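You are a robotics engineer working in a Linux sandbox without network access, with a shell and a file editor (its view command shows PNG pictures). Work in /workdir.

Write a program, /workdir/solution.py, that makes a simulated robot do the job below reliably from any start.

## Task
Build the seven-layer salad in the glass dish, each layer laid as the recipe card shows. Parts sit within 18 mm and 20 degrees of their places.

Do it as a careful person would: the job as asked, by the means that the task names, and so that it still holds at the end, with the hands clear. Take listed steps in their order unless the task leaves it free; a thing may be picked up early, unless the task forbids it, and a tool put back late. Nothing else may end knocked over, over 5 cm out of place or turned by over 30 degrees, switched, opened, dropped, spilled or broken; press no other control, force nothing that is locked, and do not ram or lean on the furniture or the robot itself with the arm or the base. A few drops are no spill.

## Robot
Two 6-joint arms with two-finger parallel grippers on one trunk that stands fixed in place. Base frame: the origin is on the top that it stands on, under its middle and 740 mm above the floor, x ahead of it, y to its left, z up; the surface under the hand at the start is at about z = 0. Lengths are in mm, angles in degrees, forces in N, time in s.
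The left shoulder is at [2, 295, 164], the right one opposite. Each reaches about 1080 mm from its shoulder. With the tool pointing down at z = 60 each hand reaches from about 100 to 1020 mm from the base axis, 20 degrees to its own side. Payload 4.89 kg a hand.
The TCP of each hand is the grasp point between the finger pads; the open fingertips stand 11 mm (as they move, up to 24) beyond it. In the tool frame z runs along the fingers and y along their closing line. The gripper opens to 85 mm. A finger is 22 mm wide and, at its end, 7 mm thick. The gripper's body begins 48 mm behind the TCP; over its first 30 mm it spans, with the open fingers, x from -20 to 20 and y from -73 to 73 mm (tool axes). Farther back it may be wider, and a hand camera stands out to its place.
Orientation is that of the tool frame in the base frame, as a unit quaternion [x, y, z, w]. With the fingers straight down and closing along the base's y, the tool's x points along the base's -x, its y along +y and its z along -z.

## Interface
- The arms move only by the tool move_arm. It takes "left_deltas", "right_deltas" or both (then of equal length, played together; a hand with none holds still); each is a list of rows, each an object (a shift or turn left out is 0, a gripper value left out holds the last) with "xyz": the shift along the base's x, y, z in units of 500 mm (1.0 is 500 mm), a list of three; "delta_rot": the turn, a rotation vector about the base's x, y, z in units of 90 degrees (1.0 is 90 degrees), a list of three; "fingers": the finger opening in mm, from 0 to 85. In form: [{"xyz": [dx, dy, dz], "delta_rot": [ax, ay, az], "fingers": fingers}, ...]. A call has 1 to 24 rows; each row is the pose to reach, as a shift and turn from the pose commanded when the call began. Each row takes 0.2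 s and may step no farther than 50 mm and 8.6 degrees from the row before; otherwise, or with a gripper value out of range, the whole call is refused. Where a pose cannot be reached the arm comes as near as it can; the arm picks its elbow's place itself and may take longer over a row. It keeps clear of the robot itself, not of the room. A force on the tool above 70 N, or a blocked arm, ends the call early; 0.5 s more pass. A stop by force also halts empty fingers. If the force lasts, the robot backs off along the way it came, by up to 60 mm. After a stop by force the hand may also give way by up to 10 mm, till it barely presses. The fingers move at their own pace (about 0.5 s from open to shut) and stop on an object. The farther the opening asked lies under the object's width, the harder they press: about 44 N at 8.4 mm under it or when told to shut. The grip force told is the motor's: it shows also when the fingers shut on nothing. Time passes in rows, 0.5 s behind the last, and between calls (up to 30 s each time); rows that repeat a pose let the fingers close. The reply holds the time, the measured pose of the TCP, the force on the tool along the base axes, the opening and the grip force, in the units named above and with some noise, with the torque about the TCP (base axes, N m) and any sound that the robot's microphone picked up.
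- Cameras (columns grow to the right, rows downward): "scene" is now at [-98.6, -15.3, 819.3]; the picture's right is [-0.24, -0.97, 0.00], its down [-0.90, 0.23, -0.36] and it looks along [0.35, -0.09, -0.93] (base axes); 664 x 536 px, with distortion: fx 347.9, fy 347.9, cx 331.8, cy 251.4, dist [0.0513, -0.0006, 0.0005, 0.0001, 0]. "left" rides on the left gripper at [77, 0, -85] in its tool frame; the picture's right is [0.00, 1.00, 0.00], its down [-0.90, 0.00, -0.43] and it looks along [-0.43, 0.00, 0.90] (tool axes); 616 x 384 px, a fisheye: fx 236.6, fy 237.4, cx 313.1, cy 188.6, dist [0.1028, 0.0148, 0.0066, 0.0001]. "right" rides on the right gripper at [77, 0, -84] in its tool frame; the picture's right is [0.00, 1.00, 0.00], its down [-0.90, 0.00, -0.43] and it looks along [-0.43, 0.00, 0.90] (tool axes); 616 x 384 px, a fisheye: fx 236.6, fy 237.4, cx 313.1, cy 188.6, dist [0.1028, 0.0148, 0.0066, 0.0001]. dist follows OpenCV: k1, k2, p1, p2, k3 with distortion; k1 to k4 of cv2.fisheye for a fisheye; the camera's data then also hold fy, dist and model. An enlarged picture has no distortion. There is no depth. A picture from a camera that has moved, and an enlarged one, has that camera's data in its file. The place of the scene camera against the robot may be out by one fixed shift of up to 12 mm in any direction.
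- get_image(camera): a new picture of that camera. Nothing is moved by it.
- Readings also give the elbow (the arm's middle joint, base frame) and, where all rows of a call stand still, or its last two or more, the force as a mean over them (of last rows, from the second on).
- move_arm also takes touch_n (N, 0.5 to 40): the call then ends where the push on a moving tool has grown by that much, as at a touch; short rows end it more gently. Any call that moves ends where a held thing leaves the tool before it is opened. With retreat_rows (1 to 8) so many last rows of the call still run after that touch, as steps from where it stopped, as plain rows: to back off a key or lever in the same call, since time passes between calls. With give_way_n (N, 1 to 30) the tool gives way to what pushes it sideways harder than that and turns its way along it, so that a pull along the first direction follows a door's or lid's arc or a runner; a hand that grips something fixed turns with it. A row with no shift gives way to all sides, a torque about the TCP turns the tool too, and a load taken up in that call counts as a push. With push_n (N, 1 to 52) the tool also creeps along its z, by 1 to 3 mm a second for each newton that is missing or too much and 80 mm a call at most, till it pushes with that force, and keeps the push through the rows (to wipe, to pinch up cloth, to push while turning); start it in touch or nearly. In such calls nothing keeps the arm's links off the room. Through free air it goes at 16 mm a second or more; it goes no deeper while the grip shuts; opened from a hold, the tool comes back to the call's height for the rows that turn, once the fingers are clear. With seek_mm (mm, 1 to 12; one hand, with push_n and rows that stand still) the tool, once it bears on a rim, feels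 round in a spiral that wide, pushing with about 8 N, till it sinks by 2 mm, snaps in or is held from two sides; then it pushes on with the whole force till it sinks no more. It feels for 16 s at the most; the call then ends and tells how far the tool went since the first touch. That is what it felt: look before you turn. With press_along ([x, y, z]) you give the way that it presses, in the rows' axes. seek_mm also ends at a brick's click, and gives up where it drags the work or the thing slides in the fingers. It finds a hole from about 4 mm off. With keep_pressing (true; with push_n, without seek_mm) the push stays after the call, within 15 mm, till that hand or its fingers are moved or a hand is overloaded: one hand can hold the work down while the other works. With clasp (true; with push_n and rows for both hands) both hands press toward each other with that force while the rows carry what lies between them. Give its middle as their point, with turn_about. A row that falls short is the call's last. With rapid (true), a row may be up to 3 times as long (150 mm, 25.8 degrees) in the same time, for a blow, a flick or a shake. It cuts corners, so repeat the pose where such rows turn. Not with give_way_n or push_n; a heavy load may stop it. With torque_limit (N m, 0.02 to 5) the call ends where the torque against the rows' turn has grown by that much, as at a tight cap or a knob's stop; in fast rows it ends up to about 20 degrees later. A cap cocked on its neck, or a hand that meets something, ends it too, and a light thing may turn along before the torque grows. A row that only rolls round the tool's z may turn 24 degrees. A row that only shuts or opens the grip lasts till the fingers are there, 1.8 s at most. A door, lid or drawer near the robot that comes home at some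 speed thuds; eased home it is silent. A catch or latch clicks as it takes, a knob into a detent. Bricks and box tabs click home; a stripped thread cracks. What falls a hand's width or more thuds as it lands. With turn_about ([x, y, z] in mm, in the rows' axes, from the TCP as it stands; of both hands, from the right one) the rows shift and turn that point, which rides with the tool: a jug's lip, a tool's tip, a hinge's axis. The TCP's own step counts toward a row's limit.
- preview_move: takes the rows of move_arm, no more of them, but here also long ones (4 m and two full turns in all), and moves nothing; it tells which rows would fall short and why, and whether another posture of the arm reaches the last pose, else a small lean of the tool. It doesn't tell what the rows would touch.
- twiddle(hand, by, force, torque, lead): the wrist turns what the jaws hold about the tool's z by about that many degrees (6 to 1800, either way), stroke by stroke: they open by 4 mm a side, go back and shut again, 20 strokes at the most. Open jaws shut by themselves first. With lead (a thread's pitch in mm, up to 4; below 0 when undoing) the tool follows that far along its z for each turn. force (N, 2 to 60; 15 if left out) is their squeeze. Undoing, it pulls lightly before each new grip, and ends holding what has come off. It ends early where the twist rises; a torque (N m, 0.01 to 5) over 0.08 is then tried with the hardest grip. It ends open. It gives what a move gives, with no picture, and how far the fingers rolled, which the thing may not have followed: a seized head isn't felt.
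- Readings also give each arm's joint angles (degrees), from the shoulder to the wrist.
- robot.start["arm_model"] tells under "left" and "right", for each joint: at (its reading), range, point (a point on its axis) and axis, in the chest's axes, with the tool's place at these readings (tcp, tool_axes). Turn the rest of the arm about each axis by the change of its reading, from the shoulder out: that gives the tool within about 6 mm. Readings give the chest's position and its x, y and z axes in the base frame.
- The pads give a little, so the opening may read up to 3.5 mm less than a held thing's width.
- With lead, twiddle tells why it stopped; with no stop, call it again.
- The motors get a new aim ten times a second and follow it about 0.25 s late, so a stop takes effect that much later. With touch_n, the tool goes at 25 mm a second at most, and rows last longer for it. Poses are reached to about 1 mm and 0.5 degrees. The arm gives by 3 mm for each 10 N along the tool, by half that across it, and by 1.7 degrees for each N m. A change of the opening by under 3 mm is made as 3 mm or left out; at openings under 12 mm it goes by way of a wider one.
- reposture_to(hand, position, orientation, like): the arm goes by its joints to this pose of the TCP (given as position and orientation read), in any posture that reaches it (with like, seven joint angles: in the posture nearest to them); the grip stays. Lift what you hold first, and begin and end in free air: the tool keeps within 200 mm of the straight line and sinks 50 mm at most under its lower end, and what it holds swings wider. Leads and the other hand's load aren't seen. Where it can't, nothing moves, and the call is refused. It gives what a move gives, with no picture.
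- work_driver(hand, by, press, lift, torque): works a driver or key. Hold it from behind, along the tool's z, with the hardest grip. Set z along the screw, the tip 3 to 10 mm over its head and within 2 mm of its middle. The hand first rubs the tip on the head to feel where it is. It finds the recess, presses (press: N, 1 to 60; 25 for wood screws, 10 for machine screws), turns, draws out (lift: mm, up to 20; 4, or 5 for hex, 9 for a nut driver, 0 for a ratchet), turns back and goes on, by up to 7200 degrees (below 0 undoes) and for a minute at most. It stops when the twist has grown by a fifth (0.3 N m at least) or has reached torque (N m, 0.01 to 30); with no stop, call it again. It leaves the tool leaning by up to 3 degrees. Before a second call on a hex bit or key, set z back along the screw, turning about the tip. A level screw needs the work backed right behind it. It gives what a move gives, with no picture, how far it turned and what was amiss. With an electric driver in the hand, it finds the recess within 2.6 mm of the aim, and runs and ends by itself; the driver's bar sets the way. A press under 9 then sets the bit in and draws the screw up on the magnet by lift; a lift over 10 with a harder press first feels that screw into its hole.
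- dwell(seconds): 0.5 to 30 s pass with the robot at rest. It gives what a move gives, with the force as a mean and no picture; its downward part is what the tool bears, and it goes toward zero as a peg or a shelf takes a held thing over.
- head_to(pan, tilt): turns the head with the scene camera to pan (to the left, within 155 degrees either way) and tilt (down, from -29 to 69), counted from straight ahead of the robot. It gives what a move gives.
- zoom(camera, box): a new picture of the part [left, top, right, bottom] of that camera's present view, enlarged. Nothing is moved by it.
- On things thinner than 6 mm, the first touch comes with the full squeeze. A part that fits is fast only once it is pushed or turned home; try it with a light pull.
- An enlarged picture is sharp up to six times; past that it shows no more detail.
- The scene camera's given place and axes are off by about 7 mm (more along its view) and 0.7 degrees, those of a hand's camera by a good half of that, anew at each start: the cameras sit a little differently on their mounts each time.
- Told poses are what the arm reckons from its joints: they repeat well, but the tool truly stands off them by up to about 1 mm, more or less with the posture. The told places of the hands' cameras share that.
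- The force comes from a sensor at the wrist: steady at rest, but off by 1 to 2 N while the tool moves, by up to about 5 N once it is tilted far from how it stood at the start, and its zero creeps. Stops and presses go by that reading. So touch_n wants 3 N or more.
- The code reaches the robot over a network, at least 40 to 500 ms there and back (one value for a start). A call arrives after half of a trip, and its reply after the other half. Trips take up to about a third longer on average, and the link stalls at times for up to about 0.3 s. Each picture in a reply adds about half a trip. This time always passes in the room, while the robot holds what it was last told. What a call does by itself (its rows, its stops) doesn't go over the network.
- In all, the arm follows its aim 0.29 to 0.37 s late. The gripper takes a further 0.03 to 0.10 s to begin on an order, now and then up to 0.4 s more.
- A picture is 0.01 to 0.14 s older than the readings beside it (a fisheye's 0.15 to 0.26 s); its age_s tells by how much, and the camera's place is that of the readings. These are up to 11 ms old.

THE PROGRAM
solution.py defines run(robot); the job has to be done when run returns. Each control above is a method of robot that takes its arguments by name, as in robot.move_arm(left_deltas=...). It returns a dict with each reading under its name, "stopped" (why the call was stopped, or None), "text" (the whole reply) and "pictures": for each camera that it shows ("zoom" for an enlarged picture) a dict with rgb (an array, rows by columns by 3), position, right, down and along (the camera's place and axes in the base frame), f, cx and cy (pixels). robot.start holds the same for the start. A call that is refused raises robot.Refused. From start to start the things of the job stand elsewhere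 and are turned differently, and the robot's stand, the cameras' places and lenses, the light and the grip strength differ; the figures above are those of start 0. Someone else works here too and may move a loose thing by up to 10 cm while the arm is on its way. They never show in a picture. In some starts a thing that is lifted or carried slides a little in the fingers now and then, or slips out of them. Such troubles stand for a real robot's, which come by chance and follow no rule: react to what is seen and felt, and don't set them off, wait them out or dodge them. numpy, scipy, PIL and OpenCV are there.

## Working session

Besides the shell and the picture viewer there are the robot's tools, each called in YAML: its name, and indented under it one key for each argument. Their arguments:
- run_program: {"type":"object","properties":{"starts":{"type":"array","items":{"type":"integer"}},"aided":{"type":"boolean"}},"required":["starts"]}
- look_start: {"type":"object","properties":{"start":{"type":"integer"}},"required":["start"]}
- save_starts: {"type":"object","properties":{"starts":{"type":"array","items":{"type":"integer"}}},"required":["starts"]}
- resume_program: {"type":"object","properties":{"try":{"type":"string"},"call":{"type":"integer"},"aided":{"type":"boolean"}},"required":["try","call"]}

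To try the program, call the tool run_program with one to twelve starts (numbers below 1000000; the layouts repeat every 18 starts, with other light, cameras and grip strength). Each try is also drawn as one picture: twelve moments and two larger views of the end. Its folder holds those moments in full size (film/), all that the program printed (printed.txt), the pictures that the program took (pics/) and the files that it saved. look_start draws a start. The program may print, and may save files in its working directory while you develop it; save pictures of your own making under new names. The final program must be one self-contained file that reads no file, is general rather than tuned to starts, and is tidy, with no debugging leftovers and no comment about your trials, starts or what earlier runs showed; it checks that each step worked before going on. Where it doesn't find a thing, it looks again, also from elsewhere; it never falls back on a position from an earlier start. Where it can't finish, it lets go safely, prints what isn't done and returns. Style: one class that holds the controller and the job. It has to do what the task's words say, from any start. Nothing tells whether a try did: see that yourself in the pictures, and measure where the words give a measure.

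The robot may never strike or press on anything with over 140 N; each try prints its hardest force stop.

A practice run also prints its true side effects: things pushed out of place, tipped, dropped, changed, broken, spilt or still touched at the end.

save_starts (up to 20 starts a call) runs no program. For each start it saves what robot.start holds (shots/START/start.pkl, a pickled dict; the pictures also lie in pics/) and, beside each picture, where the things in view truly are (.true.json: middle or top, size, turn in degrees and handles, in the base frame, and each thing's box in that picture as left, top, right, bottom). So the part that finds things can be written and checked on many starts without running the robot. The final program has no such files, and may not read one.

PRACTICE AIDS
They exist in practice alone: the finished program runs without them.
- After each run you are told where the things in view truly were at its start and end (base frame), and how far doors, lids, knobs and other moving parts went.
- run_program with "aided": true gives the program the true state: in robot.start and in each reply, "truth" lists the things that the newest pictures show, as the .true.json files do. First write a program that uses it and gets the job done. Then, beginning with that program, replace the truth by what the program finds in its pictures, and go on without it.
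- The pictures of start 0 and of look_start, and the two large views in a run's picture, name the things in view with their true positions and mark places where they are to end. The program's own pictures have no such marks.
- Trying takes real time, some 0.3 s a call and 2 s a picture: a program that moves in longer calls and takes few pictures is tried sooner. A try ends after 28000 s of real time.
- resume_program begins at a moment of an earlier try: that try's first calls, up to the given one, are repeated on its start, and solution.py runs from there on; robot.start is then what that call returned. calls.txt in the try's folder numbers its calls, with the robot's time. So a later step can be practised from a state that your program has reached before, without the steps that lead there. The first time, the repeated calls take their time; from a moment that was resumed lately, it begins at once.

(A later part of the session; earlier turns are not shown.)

```bash
cd /workdir && ls -la . src dev runs && wc -l src/* && cat src/10_head.py
```

```text
.:
total 92
drwxr-xr-x  9 agent agent  4096 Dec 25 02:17 .
drwxr-xr-x 22 root  root   4096 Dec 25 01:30 ..
drwxr-xr-x  2 agent agent  4096 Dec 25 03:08 dev
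drwxr-xr-x  2 agent agent  4096 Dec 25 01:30 pics
drwxr-xr-x 15 agent agent  4096 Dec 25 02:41 runs
drwxr-xr-x 40 agent agent  4096 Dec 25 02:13 shots
-rw-r--r--  1 agent agent 53974 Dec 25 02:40 solution.py
drwxr-xr-x  2 agent agent  4096 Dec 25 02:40 src
drwxr-xr-x  3 agent agent  4096 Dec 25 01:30 start0
drwxr-xr-x  2 agent agent  4096 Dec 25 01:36 tmp

dev:
total 64
drwxr-xr-x 2 agent agent 4096 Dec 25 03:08 .
drwxr-xr-x 9 agent agent 4096 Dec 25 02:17 ..
-rw-r--r-- 1 agent agent 1810 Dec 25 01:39 base.py
-rw-r--r-- 1 agent agent 1025 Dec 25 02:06 data.py
-rw-r--r-- 1 agent agent  751 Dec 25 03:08 e_inspect.py
-rw-r--r-- 1 agent agent 4600 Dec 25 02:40 hook.py
-rw-r--r-- 1 agent agent 2266 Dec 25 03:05 lab.py
-rwxr-xr-x 1 agent agent  188 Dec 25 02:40 mk.sh
-rw-r--r-- 1 agent agent  591 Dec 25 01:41 mont.py
-rw-r--r-- 1 agent agent  736 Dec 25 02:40 replay.py
-rw-r--r-- 1 agent agent 2722 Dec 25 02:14 stats.py
-rw-r--r-- 1 agent agent 1581 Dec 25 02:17 t1.py
-rw-r--r-- 1 agent agent 1564 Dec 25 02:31 t2.py
-rw-r--r-- 1 agent agent  771 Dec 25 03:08 v1.py
-rw-r--r-- 1 agent agent 1194 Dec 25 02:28 vt.py

runs:
total 60
drwxr-xr-x 15 agent agent 4096 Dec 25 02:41 .
drwxr-xr-x  9 agent agent 4096 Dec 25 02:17 ..
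drwxr-xr-x  4 agent agent 4096 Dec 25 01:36 002_start3
drwxr-xr-x  4 agent agent 4096 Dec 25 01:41 003_start3
drwxr-xr-x  4 agent agent 4096 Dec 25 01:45 004_start17
drwxr-xr-x  4 agent agent 4096 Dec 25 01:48 005_start17
drwxr-xr-x  4 agent agent 4096 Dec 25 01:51 006_start17
drwxr-xr-x  4 agent agent 4096 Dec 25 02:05 007_start3
drwxr-xr-x  4 agent agent 4096 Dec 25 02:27 009_start1008
drwxr-xr-x  4 agent agent 4096 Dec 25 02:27 009_start1009
drwxr-xr-x  4 agent agent 4096 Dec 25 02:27 009_start1010
drwxr-xr-x  4 agent agent 4096 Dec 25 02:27 009_start1011
drwxr-xr-x  4 agent agent 4096 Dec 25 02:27 009_start1012
drwxr-xr-x  4 agent agent 4096 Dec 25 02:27 009_start1013
drwxr-xr-x  4 agent agent 4096 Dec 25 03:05 010_start1013

src:
total 64
drwxr-xr-x 2 agent agent  4096 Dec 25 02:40 .
drwxr-xr-x 9 agent agent  4096 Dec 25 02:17 ..
-rw-r--r-- 1 agent agent 13193 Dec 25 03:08 10_head.py
-rw-r--r-- 1 agent agent 11148 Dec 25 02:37 20_vision.py
-rw-r--r-- 1 agent agent 27593 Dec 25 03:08 30_job.py
  267 src/10_head.py
  216 src/20_vision.py
  531 src/30_job.py
 1014 total
"""Builds the seven-layer salad in the glass dish, as the recipe card shows it.

A pose is (x, y, z, yaw, pitch, roll) in mm and degrees. A piece's x axis is its
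long way. A hand's frame has z against the fingers, y along their closing line
and the camera on its -x side, so that a pose with no turn points straight down.
"""
from functools import cache
from itertools import product
from types import SimpleNamespace as Record

import cv2
import numpy as np
from scipy.optimize import least_squares
from scipy.spatial import ConvexHull
from scipy.spatial.transform import Rotation


# ------------------------------------------------------------------ geometry

def at(x=0.0, y=0.0, z=0.0, yaw=0.0, pitch=0.0, roll=0.0):
    return np.array([x, y, z, yaw, pitch, roll], float)


def frame(pose):
    """The 4 x 4 matrix of a pose."""
    matrix = np.eye(4)
    matrix[:3, :3] = Rotation.from_euler("ZYX", pose[3:], degrees=True).as_matrix()
    matrix[:3, 3] = pose[:3]
    return matrix


def pose_of(matrix):
    return np.r_[matrix[:3, 3], Rotation.from_matrix(matrix[:3, :3]).as_euler("ZYX", degrees=True)]


def carry(matrix, points):
    return np.asarray(points, float) @ matrix[:3, :3].T + matrix[:3, 3]


def compose(*poses):
    """Each pose taken in the frame of the one before."""
    return pose_of(np.linalg.multi_dot([np.eye(4), *map(frame, poses)]))


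def inverse(pose):
    return pose_of(np.linalg.inv(frame(pose)))


def wrap(angle, period=360):
    return (angle + period / 2) % period - period / 2


def tilt_of(pose):
    return np.degrees(np.arccos(np.clip(frame(pose)[2, 2], -1, 1)))


def apart(one, other):
    """The distance between two poses or points, seen from above."""
    return np.hypot(one[0] - other[0], one[1] - other[1])


def path_through(way, step, turn):
    """Poses from the first of `way` through the others, at most `step` mm and `turn` degrees apart."""
    path = []
    for start, end in zip(way, way[1:]):
        yaw, pitch, roll = np.abs(end - start)[3:]
        count = np.ceil(max(np.linalg.norm((end - start)[:3]) / step, np.hypot(yaw + roll, pitch) / turn) - 0.02)
        path += list(np.linspace(start, end, int(count) + 1)[1:])
    return path or [way[-1]]


def round_about(corners, marks):
    """The points at the shares `marks` of the way round a polygon."""
    ring = np.vstack([corners, corners[:1]]).astype(float)
    run = np.r_[0, np.cumsum(np.linalg.norm(np.diff(ring, axis=0), axis=1))]
    return np.c_[tuple(np.interp(marks * run[-1], run, column) for column in ring.T)]


def rounded(length, width, radius):
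    """The corner points of a rectangle with rounded corners."""
    turns = np.radians([quarter * 90 + step * 15 for quarter in range(4) for step in range(7)])
    corners = np.repeat([[1, 1], [-1, 1], [-1, -1], [1, -1]], 7, axis=0)
    return corners * [length / 2 - radius, width / 2 - radius] + radius * np.c_[np.cos(turns), np.sin(turns)]


def mirrored(quarter):
    """A whole outline from its first quarter."""
    half = np.vstack([quarter, np.array(quarter)[::-1] * [-1, 1]])
    return np.vstack([half, -half])


# ------------------------------------------------------- things and the recipe

def make_kind(name, corners, height, period, tilts, edges, cue, step, hue=(-9, 9), yellow=(-9, 9)):
    """Describes a kind of thing.

    corners: its outline from above, anticlockwise. period: the turn after which it looks the
    same (0 if round). tilts: how far its pitch and roll are likely to vary. edges: the heights
    over its middle of the edge that a camera sees on its far and on its near side. cue: the mix
    of redness, blueness and brightness that is higher on it than beside it, by `step` at a clear
    edge. hue, yellow: the ranges of its colour, against that of the table.
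    """
    before, outline, after = (round_about(corners, (np.arange(96) + share) / 96) for share in (0.25, 0.5, 0.75))
    normals = (after - before)[:, ::-1] * [1, -1] / np.linalg.norm(after - before, axis=1, keepdims=True)
    length, width = np.ptp(corners, axis=0)
    radius = ((length + width) / 2 - np.abs(corners).sum(axis=1).max()) / (2 - np.sqrt(2))
    face = np.vstack([np.c_[outline * share, np.full(96, edges[0])] for share in (0.25, 0.5, 0.75)])
    return Record(name=name, outline=outline, normals=normals, face=face, length=length, width=width, height=height,
                  radius=min(radius, width / 2), period=period, slack=at(20, 20, 10, 20 if period else 0, *tilts),
                  edges=edges, cue=np.float32(cue), step=step, hue=hue, yellow=yellow)


FLORET = [(30, -4), (29.8, 1.5), (27, 6), (27, 12.5), (23, 18), (17.5, 21), (12, 25.3), (5, 27.4), (-2, 26),
          (-12.5, 25.8), (-17.8, 21.3), (-19.5, 18), (-27.5, 12.5), (-29, 6), (-28.2, 1), (-30, -4),
          (-29.3, -9.5), (-23, -15), (-21.3, -20.8), (-17.5, -23), (-7.8, -19.3), (-7, -27), (6.4, -27.2),
          (7.2, -19.3), (17, -22.7), (22.5, -20), (25, -12.5)]
SLAB = mirrored([(72.2, 0), (70.3, 5), (70.2, 13), (64.5, 21.5), (60, 24.8), (51, 27), (33, 28.6), (0, 28)])
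POD = mirrored([(35, 0), (33, 3), (28, 5.6), (18, 7.1), (0, 7.5)])

LETTUCE = make_kind("lettuce", SLAB, 20, period=180, tilts=(8, 8), edges=(10, -10),
                    cue=(-2, -1, 0), step=0.25, hue=(-0.42, -0.06), yellow=(0.2, 1.6))
CAULIFLOWER = make_kind("cauliflower", FLORET, 12, period=360, tilts=(8, 8), edges=(6, 6),
                        cue=(0.5, 0, 1), step=0.2, hue=(-0.12, 0.06), yellow=(-0.25, 0.8))
SHADED_CAULIFLOWER = make_kind("shaded cauliflower", FLORET, 12, period=360, tilts=(8, 8), edges=(6, -6),
                               cue=(1, 0.17, 0), step=0.06)
ONION = make_kind("onion", rounded(56, 56, 28), 9, period=0, tilts=(8, 8), edges=(4.5, -4.5),
                  cue=(1, 0.17, 0), step=0.2, hue=(0.08, 0.6), yellow=(-0.4, 0.4))
CELERY = make_kind("celery", rounded(132, 20.5, 1), 12, period=180, tilts=(5, 0), edges=(0, -4),
                   cue=(-2, -1, 0), step=0.25, hue=(-0.42, -0.15), yellow=(0.3, 1.6))
PEA = make_kind("pea pod", POD, 11, period=180, tilts=(5, 0), edges=(0, 0),
                cue=(-1, -0.1, 0), step=0.15, hue=(-1.2, -0.4), yellow=(0.3, 2.2))
CHEDDAR = make_kind("cheddar", rounded(120, 56, 1), 8, period=180, tilts=(8, 8), edges=(4, -4),
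                    cue=(1.5, -1, 0), step=0.4, hue=(0.03, 0.35), yellow=(0.45, 2.0))
BACON = make_kind("bacon", rounded(124, 20.5, 1), 8, period=180, tilts=(5, 8), edges=(0, 0),
                  cue=(1, 0.17, 0), step=0.25, hue=(0.27, 1.3), yellow=(-0.1, 1.2))
DISH = make_kind("dish", rounded(182, 112, 19), 80, period=180, tilts=(0, 0), edges=(40, 40),
                 cue=(-2, 0, -1), step=0.1)
BOARD = make_kind("board", rounded(280, 230, 12), 12, period=180, tilts=(0, 0), edges=(6, 6),
                  cue=(-1, -0.17, 0), step=0.08, hue=(-0.3, -0.1), yellow=(-0.1, 0.4))
CARD = make_kind("card", rounded(305, 420, 1), 2, period=360, tilts=(2, 0), edges=(0, 0),
                 cue=(0, 0, 1), step=0.25, hue=(-0.12, 0.08), yellow=(-0.2, 0.4))

# The layers from the bottom up, with the poses of their pieces in the dish's frame.
RECIPE = [(LETTUCE, [at(z=-24)]),
          (CAULIFLOWER, [at(x=-36, z=-8), at(x=36, z=-8)]),
          (ONION, [at(x=-36, z=2.5), at(x=36, z=2.5)]),
          (CELERY, [at(y=-18, z=13), at(y=18, z=13)]),
          (PEA, [at(x=x, z=24.5, yaw=90) for x in (-42, 42, 0)]),
          (CHEDDAR, [at(z=34)]),
          (BACON, [at(y=-18, z=42), at(y=18, z=42)])]


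def without(things, *others):
    return [thing for thing in things if not any(thing is other for other in others)]


def shell(kind, pose, margin=0.0):
    """Points round a thing's top and bottom face, `margin` mm outside of it."""
    ring = kind.outline + margin * kind.normals
    return carry(frame(pose), np.vstack([np.c_[ring, np.full(96, side * kind.height / 2)] for side in (1, -1)]))


def distance(thing, points):
    """How far the points lie outside of a thing, or of the room under it; below 0 inside."""
    def outside(one, other):
        return np.hypot(one.clip(0), other.clip(0)) + np.maximum(one, other).clip(max=0)

    kind, local = thing.kind, carry(np.linalg.inv(frame(thing.pose)), points)
    side = outside(*(np.abs(local[:, :2]) - [kind.length / 2, kind.width / 2] + kind.radius).T) - kind.radius
    top = local[:, 2] - kind.height / 2
    if kind is DISH:
        side -= 0.08 * top.clip(max=0)
        return np.minimum(outside(np.abs(side + 2.5) - 2.5, top), outside(side, top + 74))
    return outside(side, top) - (15 if kind is CARD else 0)


def floor_under(points, things):
    """The height of the table, or of what lies on it, under each point."""
    heights = np.zeros(len(points))
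    for thing in things:
        matrix = frame(thing.pose)
        lid, normal = carry(matrix, (0, 0, -34 if thing.kind is DISH else thing.kind.height / 2)), matrix[:3, 2]
        top = lid[2] - (points[:, :2] - lid[:2]) @ normal[:2] / normal[2]
        heights = np.maximum(heights, top * (distance(thing, np.c_[points[:, :2], top - 0.5]) < 0))
    return heights


def at_rest(kind, pose, things):
    """Of the ways in which a piece can rest there, the one nearest to `pose`; `pose` if none is near."""
    own = np.vstack([kind.outline * share for share in np.linspace(0.05, 0.98, 16)])
    under = carry(frame(pose), np.c_[own, np.full(len(own), -kind.height / 2)])
    floor = np.c_[under[:, :2] - pose[:2], floor_under(under, things)]
    facets = ConvexHull(np.vstack([floor, (0, 0, -99)]), qhull_options="QJ").equations
    planes = -facets[facets[:, 2] > 0.7][:, [0, 1, 3]] / facets[facets[:, 2] > 0.7][:, 2:3]
    weights = [(0, 0, 1), (6, 0, 1), (-6, 0, 1), (0, 6, 1), (0, -6, 1)]  # where its weight may bear
    planes = planes[(planes @ np.transpose(weights)).argmin(axis=0)]
    misses = np.sqrt(((np.c_[floor[:, :2], np.ones(len(own))] @ planes.T - under[:, 2:]) ** 2).mean(axis=0))
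    if misses.min(initial=np.inf) > 5.5:
        return pose
    slope_x, slope_y, height = planes[misses.argmin()]
    x, y, z = frame(at(yaw=-pose[3]))[:3, :3] @ (-slope_x, -slope_y, 1)
    stretch = np.linalg.norm((x, y, z))
    return at(*pose[:2], height + stretch * kind.height / 2, pose[3], *np.degrees([np.arctan(x), -np.arcsin(y / stretch)]))


def clearance(points, things):
    """How near the points come to the table or to one of the things."""
    low, high = points.min(axis=0) - 30, points.max(axis=0) + 30
    near = [thing for thing in things if np.linalg.norm(thing.pose[:3] - thing.pose[:3].clip(low, high))
            < np.hypot(thing.kind.length, thing.kind.width) / 2 + thing.kind.height / 2]
    return min([points[:, 2].min(), 30] + [distance(thing, points).min() for thing in near])


# ----------------------------------------------------------------- the robot

SIDES = {"left": 1, "right": -1}
TOOL_AXES = np.diag([-1.0, 1.0, -1.0])  # the tool's axes in the hand's frame
CAMERA = np.array([-77.0, 0.0, 85.0])  # the camera's place in the hand's frame


def finger_reach(opening):
    """How far the fingertips stand beyond the TCP: they swing down as they close."""
    return np.sqrt(57.5 ** 2 - (opening / 2 - 5.5) ** 2) - 33


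@cache
def hand_parts(opening):
    """Points on the fingers' parts and the palm, then on the camera and the wrist, in the hand's frame."""
    def prism(back, front, corners, count):
        ring = np.vstack([corners, round_about(corners, np.arange(count) / count)])
        return np.vstack([np.c_[np.full(len(ring), x), ring] for x in np.linspace(back, front, 4)])

    tip = np.array([opening / 2, -finger_reach(opening)])
    finger = [prism(-11, 11, tip + [(0, 0), (7.5, 0), (7.5, 38), (0, 38)], 14),
              prism(-14, 14, tip + [(2, 38), (7, 19), (12, 24), (13, 37), (30, 49), (30, 57), (2, 52)], 18),
              prism(-20, 20, np.array([tip + (2, 44), tip + (31, 54), (63 + opening / 14, 62 + opening / 4), (13, 82)]), 24)]
    box = np.array([(-1, 0), (1, 0), (1, 1), (-1, 1)])
    return [*finger, *(part * [1, -1, 1] for part in finger), prism(-30, 30, box * (43, 75) + (0, 57), 24),
            prism(-110, -40, box * (28, 55) + (0, 66), 20), prism(-48, 48, box * (48, 170) + (0, 130), 16)]


def hand_points(opening):
    return np.vstack(hand_parts(round(opening)))


def from_base(hand, point):
    """The way from an arm's base axis to a point, seen from above."""
    return point[:2] - [60, 420 * SIDES[hand]]


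def heading(hand, pose):
    """The hand's yaw at which its last joint stands in the middle of its range."""
    x, y = from_base(hand, carry(frame(pose), (0, 0, 242)))
    return np.degrees(np.arctan2(y, x) + SIDES[hand] * np.arcsin(133 / max(np.hypot(x, y), 140)))


def unwound(hand, pose):
    """The same pose with the yaw that the last joint allows."""
    middle = heading(hand, pose)
    return np.r_[pose[:3], middle + wrap(pose[3] - middle), pose[4:]]


def may_reach(hand, pose):
    """A rough test that spares the robot poses that are plainly out of reach."""
    wrist = carry(frame(pose), (0, 0, 242))
    out = np.linalg.norm(from_base(hand, wrist))
    return 245 < out and np.hypot(out - 110, wrist[2] - 164) < 808 and abs(wrap(pose[3] - heading(hand, pose))) < 168 and tilt_of(pose) < 55
```

```bash
cd /workdir && cat src/20_vision.py
```

```text
# -------------------------------------------------------------------- vision

SEEN = 0.35  # the share of its outline that must show for a thing to count as seen


def tones(rgb):
    """Redness, blueness and brightness as logarithms, so that shade only adds to them."""
    red, green, blue = np.log(rgb.astype(np.float32) + 6).transpose(2, 0, 1)
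    return np.dstack([red - green, blue - green, green])


def view_of(picture):
    """A picture as tones, with its camera's place and lens, and a mask of what it shows clearly."""
    place = np.eye(4)
    place[:3, :3] = Rotation.from_matrix(np.c_[picture["right"], picture["down"], picture["along"]]).as_matrix()
    place[:3, 3] = picture["position"]
    return Record(tones=tones(picture["rgb"]), clear=np.ones(picture["rgb"].shape[:2], np.float32), place=place,
                  focal=np.array([picture["f"], picture.get("fy", picture["f"])]),
                  centre=np.array([picture["cx"], picture["cy"]]), fisheye=picture.get("model") == "fisheye",
                  bends=picture.get("dist", np.zeros(4)))


def project(view, points, place=None):
    """The pixels of the points, and how many pixels a millimetre takes there."""
    place = view.place if place is None else place
    seen = (np.asarray(points, float) - place[:3, 3]) @ place[:3, :3]
    across, depth = np.linalg.norm(seen[..., :2], axis=-1) + 1e-9, np.maximum(seen[..., 2], 1.0)
    if view.fisheye:
        ray, bends, depth = np.arctan2(across, seen[..., 2]), view.bends, np.hypot(across, depth)
    else:
        ray, bends = np.minimum(across / depth, 3), view.bends[:2]
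    radius = ray * np.polyval(np.r_[bends[::-1], 1], ray ** 2)
    return seen[..., :2] * (radius / across)[..., None] * view.focal + view.centre, view.focal[0] / depth


def sample(image, pixels, outside=None):
    pixels = np.float32(pixels)
    border = cv2.BORDER_REPLICATE if outside is None else cv2.BORDER_CONSTANT
    return cv2.remap(image, pixels[..., 0], pixels[..., 1], cv2.INTER_LINEAR, None, border, outside or 0)


def in_sight(view, pixels):
    return sample(view.clear, pixels[None], 0)[0] > 0.99


def copied(view):
    """The same view with a mask of its own."""
    return Record(**{**vars(view), "clear": view.clear.copy()})


def hide(view, points):
    """Marks what lies behind the hull of the points as out of sight."""
    hull = cv2.convexHull(np.int32(project(view, points)[0].clip(-9000, 9000)))
    cv2.fillConvexPoly(view.clear, hull, 0)


def merge(views, scale=1.2):
    """Joins views from one point, the later over the earlier, into one that looks straight down."""
    place = np.array([[0, -1, 0, 0], [-1, 0, 0, 0], [0, 0, -1, 0], [0, 0, 0, 1]], float)
    place[:3, 3] = views[0].place[:3, 3]
    ahead, aside = np.arange(1150, -200, -1 / scale), np.arange(750, -750, -1 / scale)
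    ground = np.dstack([*np.meshgrid(ahead, aside, indexing="ij"), np.zeros((len(ahead), len(aside)))])
    merged = np.zeros(ground.shape, np.float32)
    for view in views:
        pixels = project(view, ground)[0]
        share = sample(cv2.blur(view.clear, (41, 41), borderType=cv2.BORDER_CONSTANT) * 2 - 1, pixels, 0).clip(0, 1)
        merged += share[..., None] * (sample(view.tones, pixels) - merged)
    return Record(tones=merged, clear=np.ones(ground.shape[:2], np.float32), place=place,
                  focal=np.full(2, scale * place[2, 3]), fisheye=False, bends=np.zeros(4),
                  centre=scale * np.array([aside[0] - place[1, 3], ahead[0] - place[0, 3]]))


def silhouette(kind, pose, view):
    """The points of a thing's edge that the camera sees, in the thing's own frame."""
    eye = carry(np.linalg.inv(frame(pose)), view.place[:3, 3])
    facing = ((eye[:2] - kind.outline) * kind.normals).sum(axis=1) > 0
    return np.c_[kind.outline, np.where(facing, kind.edges[1], kind.edges[0])]


def find_edges(kind, pose, view, reach):
    """Looks up to `reach` mm to both sides of the expected outline for the real edge."""
    points, matrix = silhouette(kind, pose, view), frame(pose)
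    pixels, scales = project(view, carry(matrix, points))
    sideways = np.c_[kind.normals[:, ::-1] * [-1, 1], np.zeros(len(points))]
    along = project(view, carry(matrix, points + sideways))[0] - pixels
    along /= np.linalg.norm(along, axis=1, keepdims=True) + 1e-9
    out = along[:, ::-1] * [-1, 1]
    scale = np.median(scales)
    blur = max(1.3, 0.55 * scale)
    offsets = np.arange(-int(2 * reach * scale + 6 * blur), int(2 * reach * scale + 6 * blur) + 1) / 2
    cue = view.tones @ kind.cue
    spread = min(3.0, kind.length / 50) * scale
    lines = pixels[:, None] + offsets[:, None] * out[:, None]
    profile = np.mean([sample(cue, lines + shift * spread * along[:, None]) for shift in np.linspace(-1, 1, 5)], 0)
    taps = np.arange(-int(6 * blur), int(6 * blur) + 1) / 2
    kernel = -taps * np.exp(-0.5 * (taps / blur) ** 2)
    steps = cv2.filter2D(profile, -1, kernel[None] / kernel.clip(0).sum()) / kind.step
    merit = np.sqrt(steps.clip(0)) * np.exp(-0.5 * (offsets / (reach * scale)) ** 2)
    peaks = (steps >= np.roll(steps, 1, 1)) & (steps >= np.roll(steps, -1, 1)) & (np.abs(offsets) <= reach * scale)
    best = (merit * peaks).argmax(axis=1)
    rows = np.arange(len(points))
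    shown = in_sight(view, pixels)
    weight = steps[rows, best].clip(0, 1) * peaks[rows, best] * shown
    return Record(points=points, out=out, found=lines[rows, best], weight=weight, shown=shown,
                  miss=np.abs(offsets[best]) / scale, scale=scale)


def fit(kind, pose, views, slack, reaches=(5, 3, 2), mount_slack=(0,) * 6):
    """Fits a thing's pose to its edges in the views, near `pose` by the `slack` of each value.

    With a mount_slack it also finds how the camera sits off its told place, and corrects the views.
    """
    slack = np.r_[slack, mount_slack].astype(float)
    free, start = slack > 0, np.r_[pose, np.zeros(6)]
    state, told = start.copy(), [view.place for view in views]

    def misfit(values, edges):
        state[free] = values
        matrix, mount = frame(state[:6]), frame(state[6:])
        misses = [(values - start[free]) / slack[free]]
        for view, place, edge in zip(views, told, edges):
            pixels = project(view, carry(matrix, edge.points), place @ mount)[0]
            miss = ((pixels - edge.found) * edge.out).sum(axis=1) / edge.scale
            misses.append(edge.weight * miss / (1 + (miss / (0.2 * reach + 0.4)) ** 2) ** 0.35)
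        return np.concatenate(misses)

    for reach in reaches:
        edges = [find_edges(kind, state[:6], view, reach) for view in views]
        state[free] = least_squares(misfit, state[free], args=(edges,), max_nfev=15).x
        for view, place in zip(views, told):
            view.place = place @ frame(state[6:])
    return state[:6].copy()


def coloured(kind, shades):
    """Where the tones are those of the kind."""
    hue, yellow = shades[..., 0] + 0.17 * shades[..., 1], -shades[..., 1]
    return (kind.hue[0] < hue) & (hue < kind.hue[1]) & (kind.yellow[0] < yellow) & (yellow < kind.yellow[1])


def support(kind, pose, view):
    """How much of the outline shows as an edge: from 0 to 1, and 0 where the colour is wrong."""
    edge = find_edges(kind, pose, view, 3)
    pixels = project(view, carry(frame(pose), kind.face))[0]
    pixels = pixels[in_sight(view, pixels)]
    if len(pixels) < 20 or not coloured(kind, np.median(sample(view.tones, pixels[None])[0], axis=0)):
        return 0.0
    on_edge = edge.weight * np.exp(-(edge.miss / max(1.5, 1.6 / edge.scale)) ** 4)
    return float(on_edge.sum() / max(edge.shown.sum(), 0.6 * len(edge.shown)))


def search(kind, view, pose, radius, cell, swing, count):
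    """Slides and turns the outline round `pose` on a grid; gives the likeliest poses."""
    size = np.hypot(kind.length, kind.width) / 2
    half = min(swing, kind.period / 2)
    turns = np.linspace(-half, half, 2 * int(np.ceil(half / np.degrees(2 * cell / size))) + 1)
    inner, margin = int(radius / cell), int(size / cell) + 4
    axis = np.arange(-inner - margin, inner + margin + 1) * cell
    grid = np.dstack(np.meshgrid(axis + pose[0], axis + pose[1], indexing="ij"))
    smooth = cv2.GaussianBlur(view.tones, (0, 0), max(0.7, 0.45 * cell * project(view, pose[:3])[1]))

    @cache
    def plan_at(level):
        pixels = project(view, np.dstack([grid, np.full(grid.shape[:2], level)]))[0]
        return sample(smooth, pixels), sample(view.clear, pixels, 0)

    @cache
    def edge_map(level, heading):
        shades, clear = plan_at(level)
        slope_x, slope_y = np.gradient(shades @ kind.cue * 2 / kind.step)
        cos, sin = np.float32([np.cos(heading * np.pi / 12), np.sin(heading * np.pi / 12)])
        falling = -(slope_x * cos + slope_y * sin) - np.abs(slope_y * cos - slope_x * sin)
        falling = np.sqrt(falling.clip(0, 1.5)) * clear
        return 0.3 * falling + 0.7 * cv2.dilate(falling, np.ones((3, 3)))

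    def under(image, point):
        row, column = np.rint((point[:2] - pose[:2]) / cell).astype(int) + margin
        return image[row:row + 2 * inner + 1, column:column + 2 * inner + 1]

    shades, clear = plan_at(pose[2] + kind.edges[0])
    colour = coloured(kind, cv2.GaussianBlur(shades, (0, 0), 2 / cell)) * clear
    best, best_turn = np.zeros((2, 2 * inner + 1, 2 * inner + 1), np.float32)
    for turn in turns:
        turned = pose + at(yaw=turn)
        normals = kind.normals @ frame(turned)[:2, :2].T
        headings = np.rint(np.arctan2(normals[:, 1], normals[:, 0]) * 12 / np.pi).astype(int) % 24
        score = sum(under(edge_map(round(point[2] / 3) * 3, heading), point) for point, heading
                    in zip(carry(frame(turned), silhouette(kind, turned, view)), headings)) / len(headings)
        face = carry(frame(turned), kind.face[::9])
        score *= np.minimum(1, sum(under(colour, point) for point in face) / (0.6 * len(face)))
        best_turn[score > best] = turn
        best = np.maximum(best, score)
    poses = []
    while len(poses) < count and best.max() > 0.2:
        row, column = np.unravel_index(best.argmax(), best.shape)
        poses.append(pose + at((row - inner) * cell, (column - inner) * cell, yaw=best_turn[row, column]))
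        taken = (carry(frame(poses[-1]), kind.face)[:, :2] - pose[:2]) / cell + inner
        cv2.fillConvexPoly(best, cv2.convexHull(np.int32(np.rint(taken[:, ::-1]))), 0)
    return poses


def detect(kind, view, guess, radius, count=1, swing=180):
    """Up to `count` things of a kind round the guess, the clearest first."""
    cell = np.clip(radius / 50, 1.5, 2.5) * (2 if kind.width > 200 else 1)
    poses = [fit(kind, pose, [view], kind.slack, (3 * cell, 2.5 * cell, 4, 2.5))
             for pose in search(kind, view, guess, radius, cell, swing, count + 3)]
    view, found = copied(view), []
    while poses and len(found) < count:
        scores = [support(kind, pose, view) for pose in poses]
        if max(scores) < SEEN:
            break
        found.append(Record(kind=kind, pose=poses.pop(np.argmax(scores)), score=max(scores)))
        hide(view, shell(kind, found[-1].pose, 3))
    return found
```

```bash
cd /workdir && sed -n 1,400p src/30_job.py
```

```text
# ------------------------------------------------------------------- the job

class SaladMaker:
    """One arm works while the other is swung back. A step that fails raises RuntimeError."""

    def __init__(self, robot):
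        self.robot = robot
        self.readings = dict(robot.start)
        self.hand = None  # the hand that is out over the table
        self.whites = {}  # the tones of the table in each camera
        self.mounts = {}  # how each hand camera sits off its told place
        self.scene_shift = at()  # what the scene camera's places lack
        self.dish = self.card = None
        self.boards, self.loose = [], []
        self.laid = []  # the pieces that are in their places, in the dish's frame
        self.held = None  # the piece between the fingers, in the hand's frame

    # ---- moving

    def pose(self):
        turn = Rotation.from_quat(self.readings[f"{self.hand}_orientation"]).as_matrix() @ TOOL_AXES
        angles = Rotation.from_matrix(turn).as_euler("ZYX", degrees=True)
        return unwound(self.hand, np.r_[self.readings[f"{self.hand}_position"], angles])

    def opening(self):
        return self.readings[f"{self.hand}_width"]

    def rows(self, path, **more):
        """The poses of a path as the rows of a call for the working hand."""
        now = self.pose()
        turns = [Rotation.from_matrix(frame(pose)[:3, :3] @ frame(now)[:3, :3].T) for pose in path]
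        return {f"{self.hand}_deltas": [
            {"xyz": ((pose - now)[:3] / 500).tolist(), "delta_rot": (turn.as_rotvec(degrees=True) / 90).tolist(), **more}
            for pose, turn in zip(path, turns)]}

    def move(self, *way, step=45, feel=False, **more):
        """Moves through the poses. With `feel` it ends at a touch, and tells whether it met none."""
        path = path_through([self.pose(), *(unwound(self.hand, pose) for pose in way)], step, 8.2)
        path.append(path[-1])
        for first in range(0, len(path), 21):
            guard = {"touch_n": 4} if feel else {}
            self.readings.update(self.robot.move_arm(**self.rows(path[first:first + 21], **more), **guard))
            self.check_load()
            if self.readings["stopped"]:
                if feel:
                    return False
                raise RuntimeError(self.readings["stopped"])
        if np.linalg.norm((self.pose() - path[-1])[:3]) > 8:
            raise RuntimeError(f"the {self.hand} arm fell short")
        return True

    def set_fingers(self, opening):
        rows = self.rows([self.pose()] * 2, fingers=float(np.clip(opening, 0, 85)))
        self.readings.update(self.robot.move_arm(**rows))

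    def check_load(self):
        if self.held and self.opening() < self.held.opening - 4:
            piece, self.held = self.held.piece, None
            piece.pose = at(*self.pose()[:2], z=12)
            piece.fallen = True
            raise RuntimeError(f"the {piece.kind.name} slipped out")

    def obstacles(self, but=None):
        laid = [Record(kind=piece.kind, pose=compose(self.dish.pose, piece.pose)) for piece in self.laid]
        return without([self.dish, self.card, *self.boards, *self.loose, *laid], None, but)

    def reaches(self, *way):
        """Asks the robot whether the arm can go through these poses."""
        path = path_through([self.pose(), *(unwound(self.hand, pose) for pose in way)], 500, 60)
        return "every row is in reach" in self.robot.preview_move(**self.rows(path[:24]))["text"]

    def route(self, goal, *beyond):
        """A free way to the goal that the arm can go and then go on from, or None."""
        start, goal, things = self.pose(), unwound(self.hand, goal), self.obstacles()
        points = hand_points(self.opening())
        if self.held:
            points = np.vstack([points, shell(self.held.kind, self.held.pose)])
        needed = min(15, *(clearance(carry(frame(pose), points), things) - 2 for pose in (start, goal)))
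        over_start, over_goal = (pose + at(z=max(0, 150 - pose[2])) for pose in (start, goal))
        hub = (280, 0, 230)
        for way in ([goal], [over_start, over_goal, goal],
                    [over_start, np.r_[hub, start[3:]], np.r_[hub, goal[3:]], over_goal, goal]):
            if all(clearance(carry(frame(pose), points), things) >= needed
                   for pose in path_through([start, *way], 20, 10)) and self.reaches(*way, *beyond):
                return way
        return None

    def travel(self, goal, **more):
        way = self.route(goal)
        if way is None:
            raise RuntimeError(f"the {self.hand} hand has no free way")
        self.move(*way, **more)

    def way_back(self):
        """The poses from the table's front to behind the arm's base."""
        side = SIDES[self.hand]
        return [at(x, y * side, 300, yaw * side) for x, y, yaw in ((200, 170, -45), (0, 160, -85), (-420, 260, -145))]

    def park(self):
        """Swings the working arm back, out of the other's way and the scene camera's view."""
        if self.hand:
            gate, *behind = self.way_back()
            self.move(*(self.route(gate) or [self.pose() + at(z=100), gate]), *behind)
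            self.hand = None

    def use(self, hand):
        if hand != self.hand:
            self.park()
            self.hand = hand
            self.move(*self.way_back()[1::-1], fingers=85.0)
        if hand not in self.mounts:
            self.calibrate()

    def clear_table(self):
        """Takes both hands from where they start to behind their bases."""
        for self.hand, side in SIDES.items():
            self.move(self.pose() + at(z=max(0, 330 - self.pose()[2])), at(380, 280 * side, 330, -15 * side))
        for self.hand in SIDES:
            self.move(*self.way_back())
        self.hand = None

    # ---- seeing

    def balance(self, camera, views):
        """Takes the table's colour out of the views; it is measured the first time."""
        if camera not in self.whites:
            ground = np.array(list(product(range(0, 600, 10), range(-500, 500, 10), [0])))
            for thing in self.obstacles():
                ground = ground[distance(thing, ground) > 25]
            seen = [(view, project(view, ground)[0]) for view in views]
            shades = np.vstack([sample(view.tones, pixels[None])[0][in_sight(view, pixels)] for view, pixels in seen])
            lit = shades[shades[:, 2] >= np.percentile(shades[:, 2], 60)]
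            self.whites[camera] = np.median(lit, axis=0) * np.float32([1, 1, 0])
        for view in views:
            view.tones -= self.whites[camera]

    def picture(self):
        """The working hand's view, less what its own fingers hide."""
        view = view_of(self.robot.get_image(camera=self.hand)["pictures"][self.hand])
        view.place = view.place @ self.mounts.get(self.hand, np.eye(4))
        for part in hand_parts(round(self.opening()))[:-2]:
            hide(view, carry(frame(self.pose()), part))
        return view

    def look(self):
        view = self.picture()
        self.balance(self.hand, [view])
        return view

    def survey(self):
        """Finds everything that is not laid yet in enlarged pictures of the scene camera."""
        self.park()
        views = [view_of(self.robot.get_image(camera="scene")["pictures"]["scene"])]
        for spot in product((100, 370), (-350, 0, 350), [0]):
            middle, scale = project(views[0], spot)
            box = (middle + np.outer([-200, 200], [scale, scale])).clip(0, views[0].clear.shape[::-1])
            views.append(view_of(self.robot.zoom(camera="scene", box=box.astype(int).ravel().tolist())["pictures"]["zoom"]))
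        view = merge(views)
        self.balance("scene", [view])

        def find(kind, guess, radius, count=1, swing=180):
            things, eye = detect(kind, view, guess, radius, count, swing), view.place[:3, 3]
            for thing in things:
                hide(view if kind is not BOARD else beside_boards, shell(kind, thing.pose, 3))
                thing.pose[:3] += (thing.pose[:3] - eye) * (guess[2] - thing.pose[2]) / (thing.pose[2] - eye[2])
                thing.pose += self.scene_shift
            return things

        self.card, = find(CARD, at(560, 0, 133, pitch=-60), 250, swing=25) or [self.card]
        whole, beside_boards = view, copied(view)
        self.boards = find(BOARD, at(250, 0, 6), 560, count=2)
        view = beside_boards
        self.dish = self.same_way(find(DISH, at(280, 0, 40), 320))
        view = whole
        if self.dish:
            hide(view, shell(DISH, self.dish.pose - self.scene_shift, -6))
        strays = [piece for piece in self.loose if self.in_dish(piece)]
        known, self.loose = self.loose, list(strays)
        for kind, slots in RECIPE:
            count = len(slots) - sum(piece.kind is kind for piece in self.laid + strays)
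            for piece in find(kind, at(250, 0, 9 + kind.height / 2), 640, count) if count > 0 else []:
                piece.setbacks = next((old.setbacks for old in known if old.kind is kind and apart(old.pose, piece.pose) < 30), [])
                piece.fallen = False
                self.loose.append(piece)

    def same_way(self, dishes):
        """The dish that was found, turned as it was known; at first with its -y side toward the robot."""
        for dish in dishes:
            known = self.dish.pose[3] if self.dish else -45
            dish.pose[3] = known + wrap(dish.pose[3] - known, 180)
            return dish
        return self.dish

    def in_dish(self, piece):
        x, y, _ = np.abs(carry(np.linalg.inv(frame(self.dish.pose)), piece.pose[:3]))
        return x < DISH.length / 2 and y < DISH.width / 2

    def stand(self, poses):
        """Goes to the first of the poses that is free and in reach; tells whether there was one."""
        points, things = hand_points(self.opening()), self.obstacles()
        free = (pose for pose in poses
                if may_reach(self.hand, pose) and clearance(carry(frame(pose), points), things) > 18)
        refused = []
        for pose in free:
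            if all(np.linalg.norm(pose - other) > 45 for other in refused):
                way = self.route(pose)
                if way:
                    return self.move(*way)
                refused.append(pose)
                if len(refused) > 9:
                    break
        return False

    def look_at(self, thing, aside=0, height=135):
        """A view of the whole thing from above, the camera about `aside` along the thing's y."""
        spots = np.array(list(product(range(-125, 126, 25), range(-125, 126, 25), (height, height + 45))), float)
        outline = shell(thing.kind, at(z=thing.pose[2]))[:96:4]
        options = []
        for turn in range(0, 360, 45):
            axes = frame(at(yaw=turn))[:3, :3]
            eyes = spots + axes @ CAMERA
            ahead, across, down = ((outline - eyes[:, None]) @ axes * (1, 1, -1)).transpose(2, 0, 1)
            lost = ((ahead < -0.25 * down) | (ahead > 0.78 * down) | (np.abs(across) > down)).mean(axis=1)
            swing = abs(unwound(self.hand, at(*thing.pose[:2], height, thing.pose[3] + turn))[3] - self.pose()[3])
            costs = (900 * lost + 2 * np.abs(eyes[:, 1] - aside) + 150 * np.abs((ahead / down).mean(axis=1) - 0.27)
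                     + spots[:, 2] + swing / 3 + 40 * (turn % 180 > 0))
            options += [(cost, *spot, turn) for cost, spot, share in zip(costs, spots, lost) if share < 0.3]
        ground = thing.pose * (1, 1, 0, 1, 0, 0)
        if not self.stand(compose(ground, at(*option[1:])) for option in sorted(options)):
            raise RuntimeError(f"the {self.hand} hand cannot get a view of the {thing.kind.name}")
        return self.look()

    def calibrate(self):
        """Finds the dish and the true place of the hand's camera from views on four sides."""
        side, views = SIDES[self.hand], []
        for yaw, pitch, roll in ((45, 0, 0), (-15, 15, 0), (-75, 0, 15), (-135, -15, 0)):
            aim = at(*self.dish.pose[:2], 60, yaw * side, pitch, roll)
            if self.stand(compose(aim + at(yaw=turn), at(x=15, z=rise)) for rise in (120, 170) for turn in (0, 20, -20)):
                views.append(self.picture())
        if len(views) < 3:
            raise RuntimeError(f"the {self.hand} hand cannot get round the dish")
        self.balance(self.hand, views)
        found = [self.same_way([dish]) for view in views for dish in detect(DISH, view, self.dish.pose, 60, swing=15)]
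        if len(found) < 3:
            raise RuntimeError("the dish is not where it was seen")
        told = views[0].place
        pose = np.median([dish.pose for dish in found], axis=0) * [1, 1, 0, 1, 0, 0] + at(z=40)
        pose = fit(DISH, pose, views, at(20, 20, yaw=10), (8, 5, 3, 2, 1.5), at(4, 4, 4, 0.5, 0.5, 0.5))
        if np.median([support(DISH, pose, view) for view in views]) < 0.5:
            raise RuntimeError("the views of the dish do not agree")
        if not self.mounts:
            self.scene_shift = at(*(pose - self.dish.pose)[:2])
            for thing in self.obstacles():
                thing.pose = thing.pose + self.scene_shift
        self.mounts[self.hand] = np.linalg.inv(told) @ views[0].place
        self.dish.pose = pose

    def track_dish(self, view):
        """Brings the dish's pose up to date; tells whether the view shows it."""
        slack = at(20, 20, yaw=10)
        poses = [fit(DISH, self.dish.pose, [view], slack, (4, 3, 2))]
        if support(DISH, poses[0], view) < 0.6:
            poses += [fit(DISH, pose, [view], slack) for pose in search(DISH, view, self.dish.pose, 120, 2.5, 40, 3)]
        scores = [support(DISH, pose, view) for pose in poses]
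        if max(scores) >= SEEN:
            self.dish.pose = poses[np.argmax(scores)]
        return max(scores) >= SEEN

    def track_held(self, view):
        """Brings the pose of the held piece up to date, and hides it in the view."""
        kind, hand, own = self.held.kind, frame(self.pose()), copied(view)
        own.place = np.linalg.inv(hand) @ view.place
        slack = at(8, 1, 2, 10 * (kind is CAULIFLOWER), 6, 6 * (kind is CAULIFLOWER))
        starts = [self.held.pose + at(x=shift) for shift in (0, -12, 12, -24, 24, -36, 36) if abs(shift) < kind.length / 3]
        poses = [fit(kind, pose, [own], slack, (7, 4, 2.5)) for pose in starts]
        scores = [support(kind, pose, own) - 0.002 * apart(pose, self.held.pose) for pose in poses]
        if max(scores) >= max(SEEN, support(kind, self.held.pose, own) + 0.05):
            self.held.pose = poses[np.argmax(scores)]
        hide(view, carry(hand, shell(kind, self.held.pose, 3)))

    def masked(self, view, piece):
        """The view without the things that could be taken for the piece."""
        view = copied(view)
        for thing in self.obstacles(but=piece):
            if thing.kind is CARD or (thing.kind is piece.kind and apart(thing.pose, piece.pose) > 15):
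                hide(view, shell(thing.kind, thing.pose))
        return view

    def refine(self, piece, views, radius):
        """Finds a piece round its last place and fits it to the views; tells whether they show it."""
        kind, views = piece.kind, [self.masked(view, piece) for view in views]
        found = detect(kind, views[-1], piece.pose * [1, 1, 1, 1, 0, 0], radius, swing=180 if radius > 30 else 20)
        if not found:
            return False
        pose = fit(kind, found[0].pose, views, kind.slack * [1, 1, 1, 1, 2, 2], (8, 5, 3, 2, 1.5))
        if min(support(kind, pose, view) for view in views) < SEEN:
            return False
        lower = [thing for thing in self.obstacles(but=piece)
                 if thing.kind.width > 100 and thing is not self.card or thing.pose[2] < pose[2] - 6]
        piece.pose = fit(kind, at_rest(kind, pose, lower), views, kind.slack * (1, 1, 0, 1, 0, 0), (3, 2))
        return True

    def inspect(self, piece):
        """Measures a piece and what lies round it from two sides; tells whether it is there."""
        views = [self.look_at(piece, -55)]
        if not (self.refine(piece, views, 25) or self.refine(piece, views, 130)):
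            return False
        views.append(self.look_at(piece, 55))
        for board in self.boards:
            if distance(board, piece.pose[None, :3])[0] < 120:
                board.pose = fit(BOARD, board.pose, views, at(8, 8, yaw=1.5), (12, 8, 4, 2))
        for other in self.loose:
            if other is not piece and distance(other, piece.pose[None, :3])[0] < 80:
                self.refine(other, views, 20)
        if not self.refine(piece, views, 25):
            raise RuntimeError(f"the two views of the {piece.kind.name} do not agree")
        return True

    # ---- taking and laying

    def grips(self, piece):
        """The free ways to take a piece, the plainest first."""
        kind, things = piece.kind, self.obstacles(but=piece)
        turns = range(0, 360, {ONION.name: 20, CAULIFLOWER.name: 90, PEA.name: 90}.get(kind.name, 180))
        shifts = [shift for shift in (0, -14, 14, -28, 28) if abs(shift) < kind.length / 4 - 2]
        deepest = min(kind.height - 1.5, 9)
        options = []
        for turn, shift, pitch, levelled, less, spare in product(
                turns, shifts, (0, -12, 12, -25, 25, -38, 38), (0, 0.6), (0, 1.5, 3), (20, 12, 6)):
            cost = (abs(wrap(piece.pose[3] + turn - self.pose()[3])) / 90 + abs(shift) / 4 + abs(pitch) / 4
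                    + 3 * levelled + 2 * less + 36 / spare + 6 * (turn % 180 > 0 and kind is not ONION))
            options.append((cost, turn, shift, pitch, levelled, deepest - less, spare))
        for _, turn, shift, pitch, levelled, depth, spare in sorted(options):
            width = np.ptp(kind.outline @ [-np.sin(np.radians(turn)), np.cos(np.radians(turn))])
            opening, slope = min(width + spare, 85), compose(piece.pose, at(yaw=turn))[5]
            if levelled and abs(slope) < 6:
                continue
            pose = compose(piece.pose, at(shift, 0, kind.height / 2 - depth, turn, pitch, -levelled * slope),
                           at(x=-np.clip(pitch / 2.5, -11, 11), z=finger_reach(width - 2)))
            sweep = [(0, width - 2), (0, (width + opening) / 2), (0, opening), (12, opening), (45, opening)]
            if may_reach(self.hand, pose) and all(
                    clearance(carry(frame(pose), hand_points(span) + (0, 0, back)), things) > 0.9 for back, span in sweep):
                hold = compose(inverse(pose), piece.pose, at(yaw=turn if kind is ONION else 0))
                yield Record(piece=piece, kind=kind, pose=hold, taken=pose, width=width, opening=opening,
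                             posture=(turn, pitch))

    def placings(self, grip, slot):
        """The hand's poses that let the gripped piece down on its slot, the least drop first."""
        options, things, points = [], self.obstacles(but=grip.piece), hand_points(grip.width + 5)
        for turn in range(0, 360, grip.kind.period or 90):
            pose = compose(self.dish.pose, slot + at(yaw=turn), inverse(grip.pose))
            if may_reach(self.hand, pose):
                for drop in range(30, -1, -1):
                    if clearance(carry(frame(pose + at(z=drop - 1)), points), things) < 0.5 or drop == 0:
                        swing = abs(unwound(self.hand, pose)[3] - self.pose()[3])
                        options += [(drop + swing / 40, turn, pose + at(z=drop))] * (drop < 30)
                        break
        return [pose for _, _, pose in sorted(options)]

    def over_dish(self, pose):
        return pose + at(z=max(30, 128 - pose[2]))

    def plan(self, piece, slot):
        """A grip with which the hand can both take the piece and lay it, and the way to above it."""
        refused = set()
        for grip in self.grips(piece):
            if grip.posture not in refused:
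                hover, lifted = compose(grip.taken, at(z=45)), grip.taken + at(z=max(40, 135 - grip.taken[2]))
                for placing in self.placings(grip, slot):
                    way = self.route(hover, grip.taken, lifted, self.over_dish(placing), placing)
                    if way:
                        return grip, way
                refused.add(grip.posture)
                if len(refused) > 11:
                    break
        raise RuntimeError(f"the {self.hand} hand has no free grip on the {piece.kind.name}")

    def take(self, piece, slot):
        grip, way = self.plan(piece, slot)
        self.move(*way, fingers=float(grip.opening))
        view = self.masked(self.look(), piece)
        seen = fit(piece.kind, piece.pose, [view], piece.kind.slack * [1, 1, 0, 1, 0, 0])
        if support(piece.kind, seen, view) < SEEN or apart(seen, piece.pose) > 5:
            raise RuntimeError(f"the {piece.kind.name} is no longer where it was seen")
        if not (self.move(compose(grip.taken, at(z=12)), step=5, feel=True) and self.move(grip.taken, step=2.5, feel=True)):
            if np.linalg.norm((self.pose() - grip.taken)[:3]) > 3:
                raise RuntimeError(f"a finger met something beside the {piece.kind.name}")
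            self.move(compose(self.pose(), at(z=2)))
        self.set_fingers(grip.width - 9)
        if not grip.width - 6 < self.opening() < grip.width + 6:
            self.set_fingers(grip.opening)
            raise RuntimeError(f"the fingers missed the {piece.kind.name}")
        self.held, grip.opening = grip, self.opening()
        self.loose = without(self.loose, piece)
        self.move(self.pose() + at(z=15), step=8)
        self.move(grip.taken + at(z=max(40, 135 - grip.taken[2])), step=30)
        self.track_held(self.look())
```

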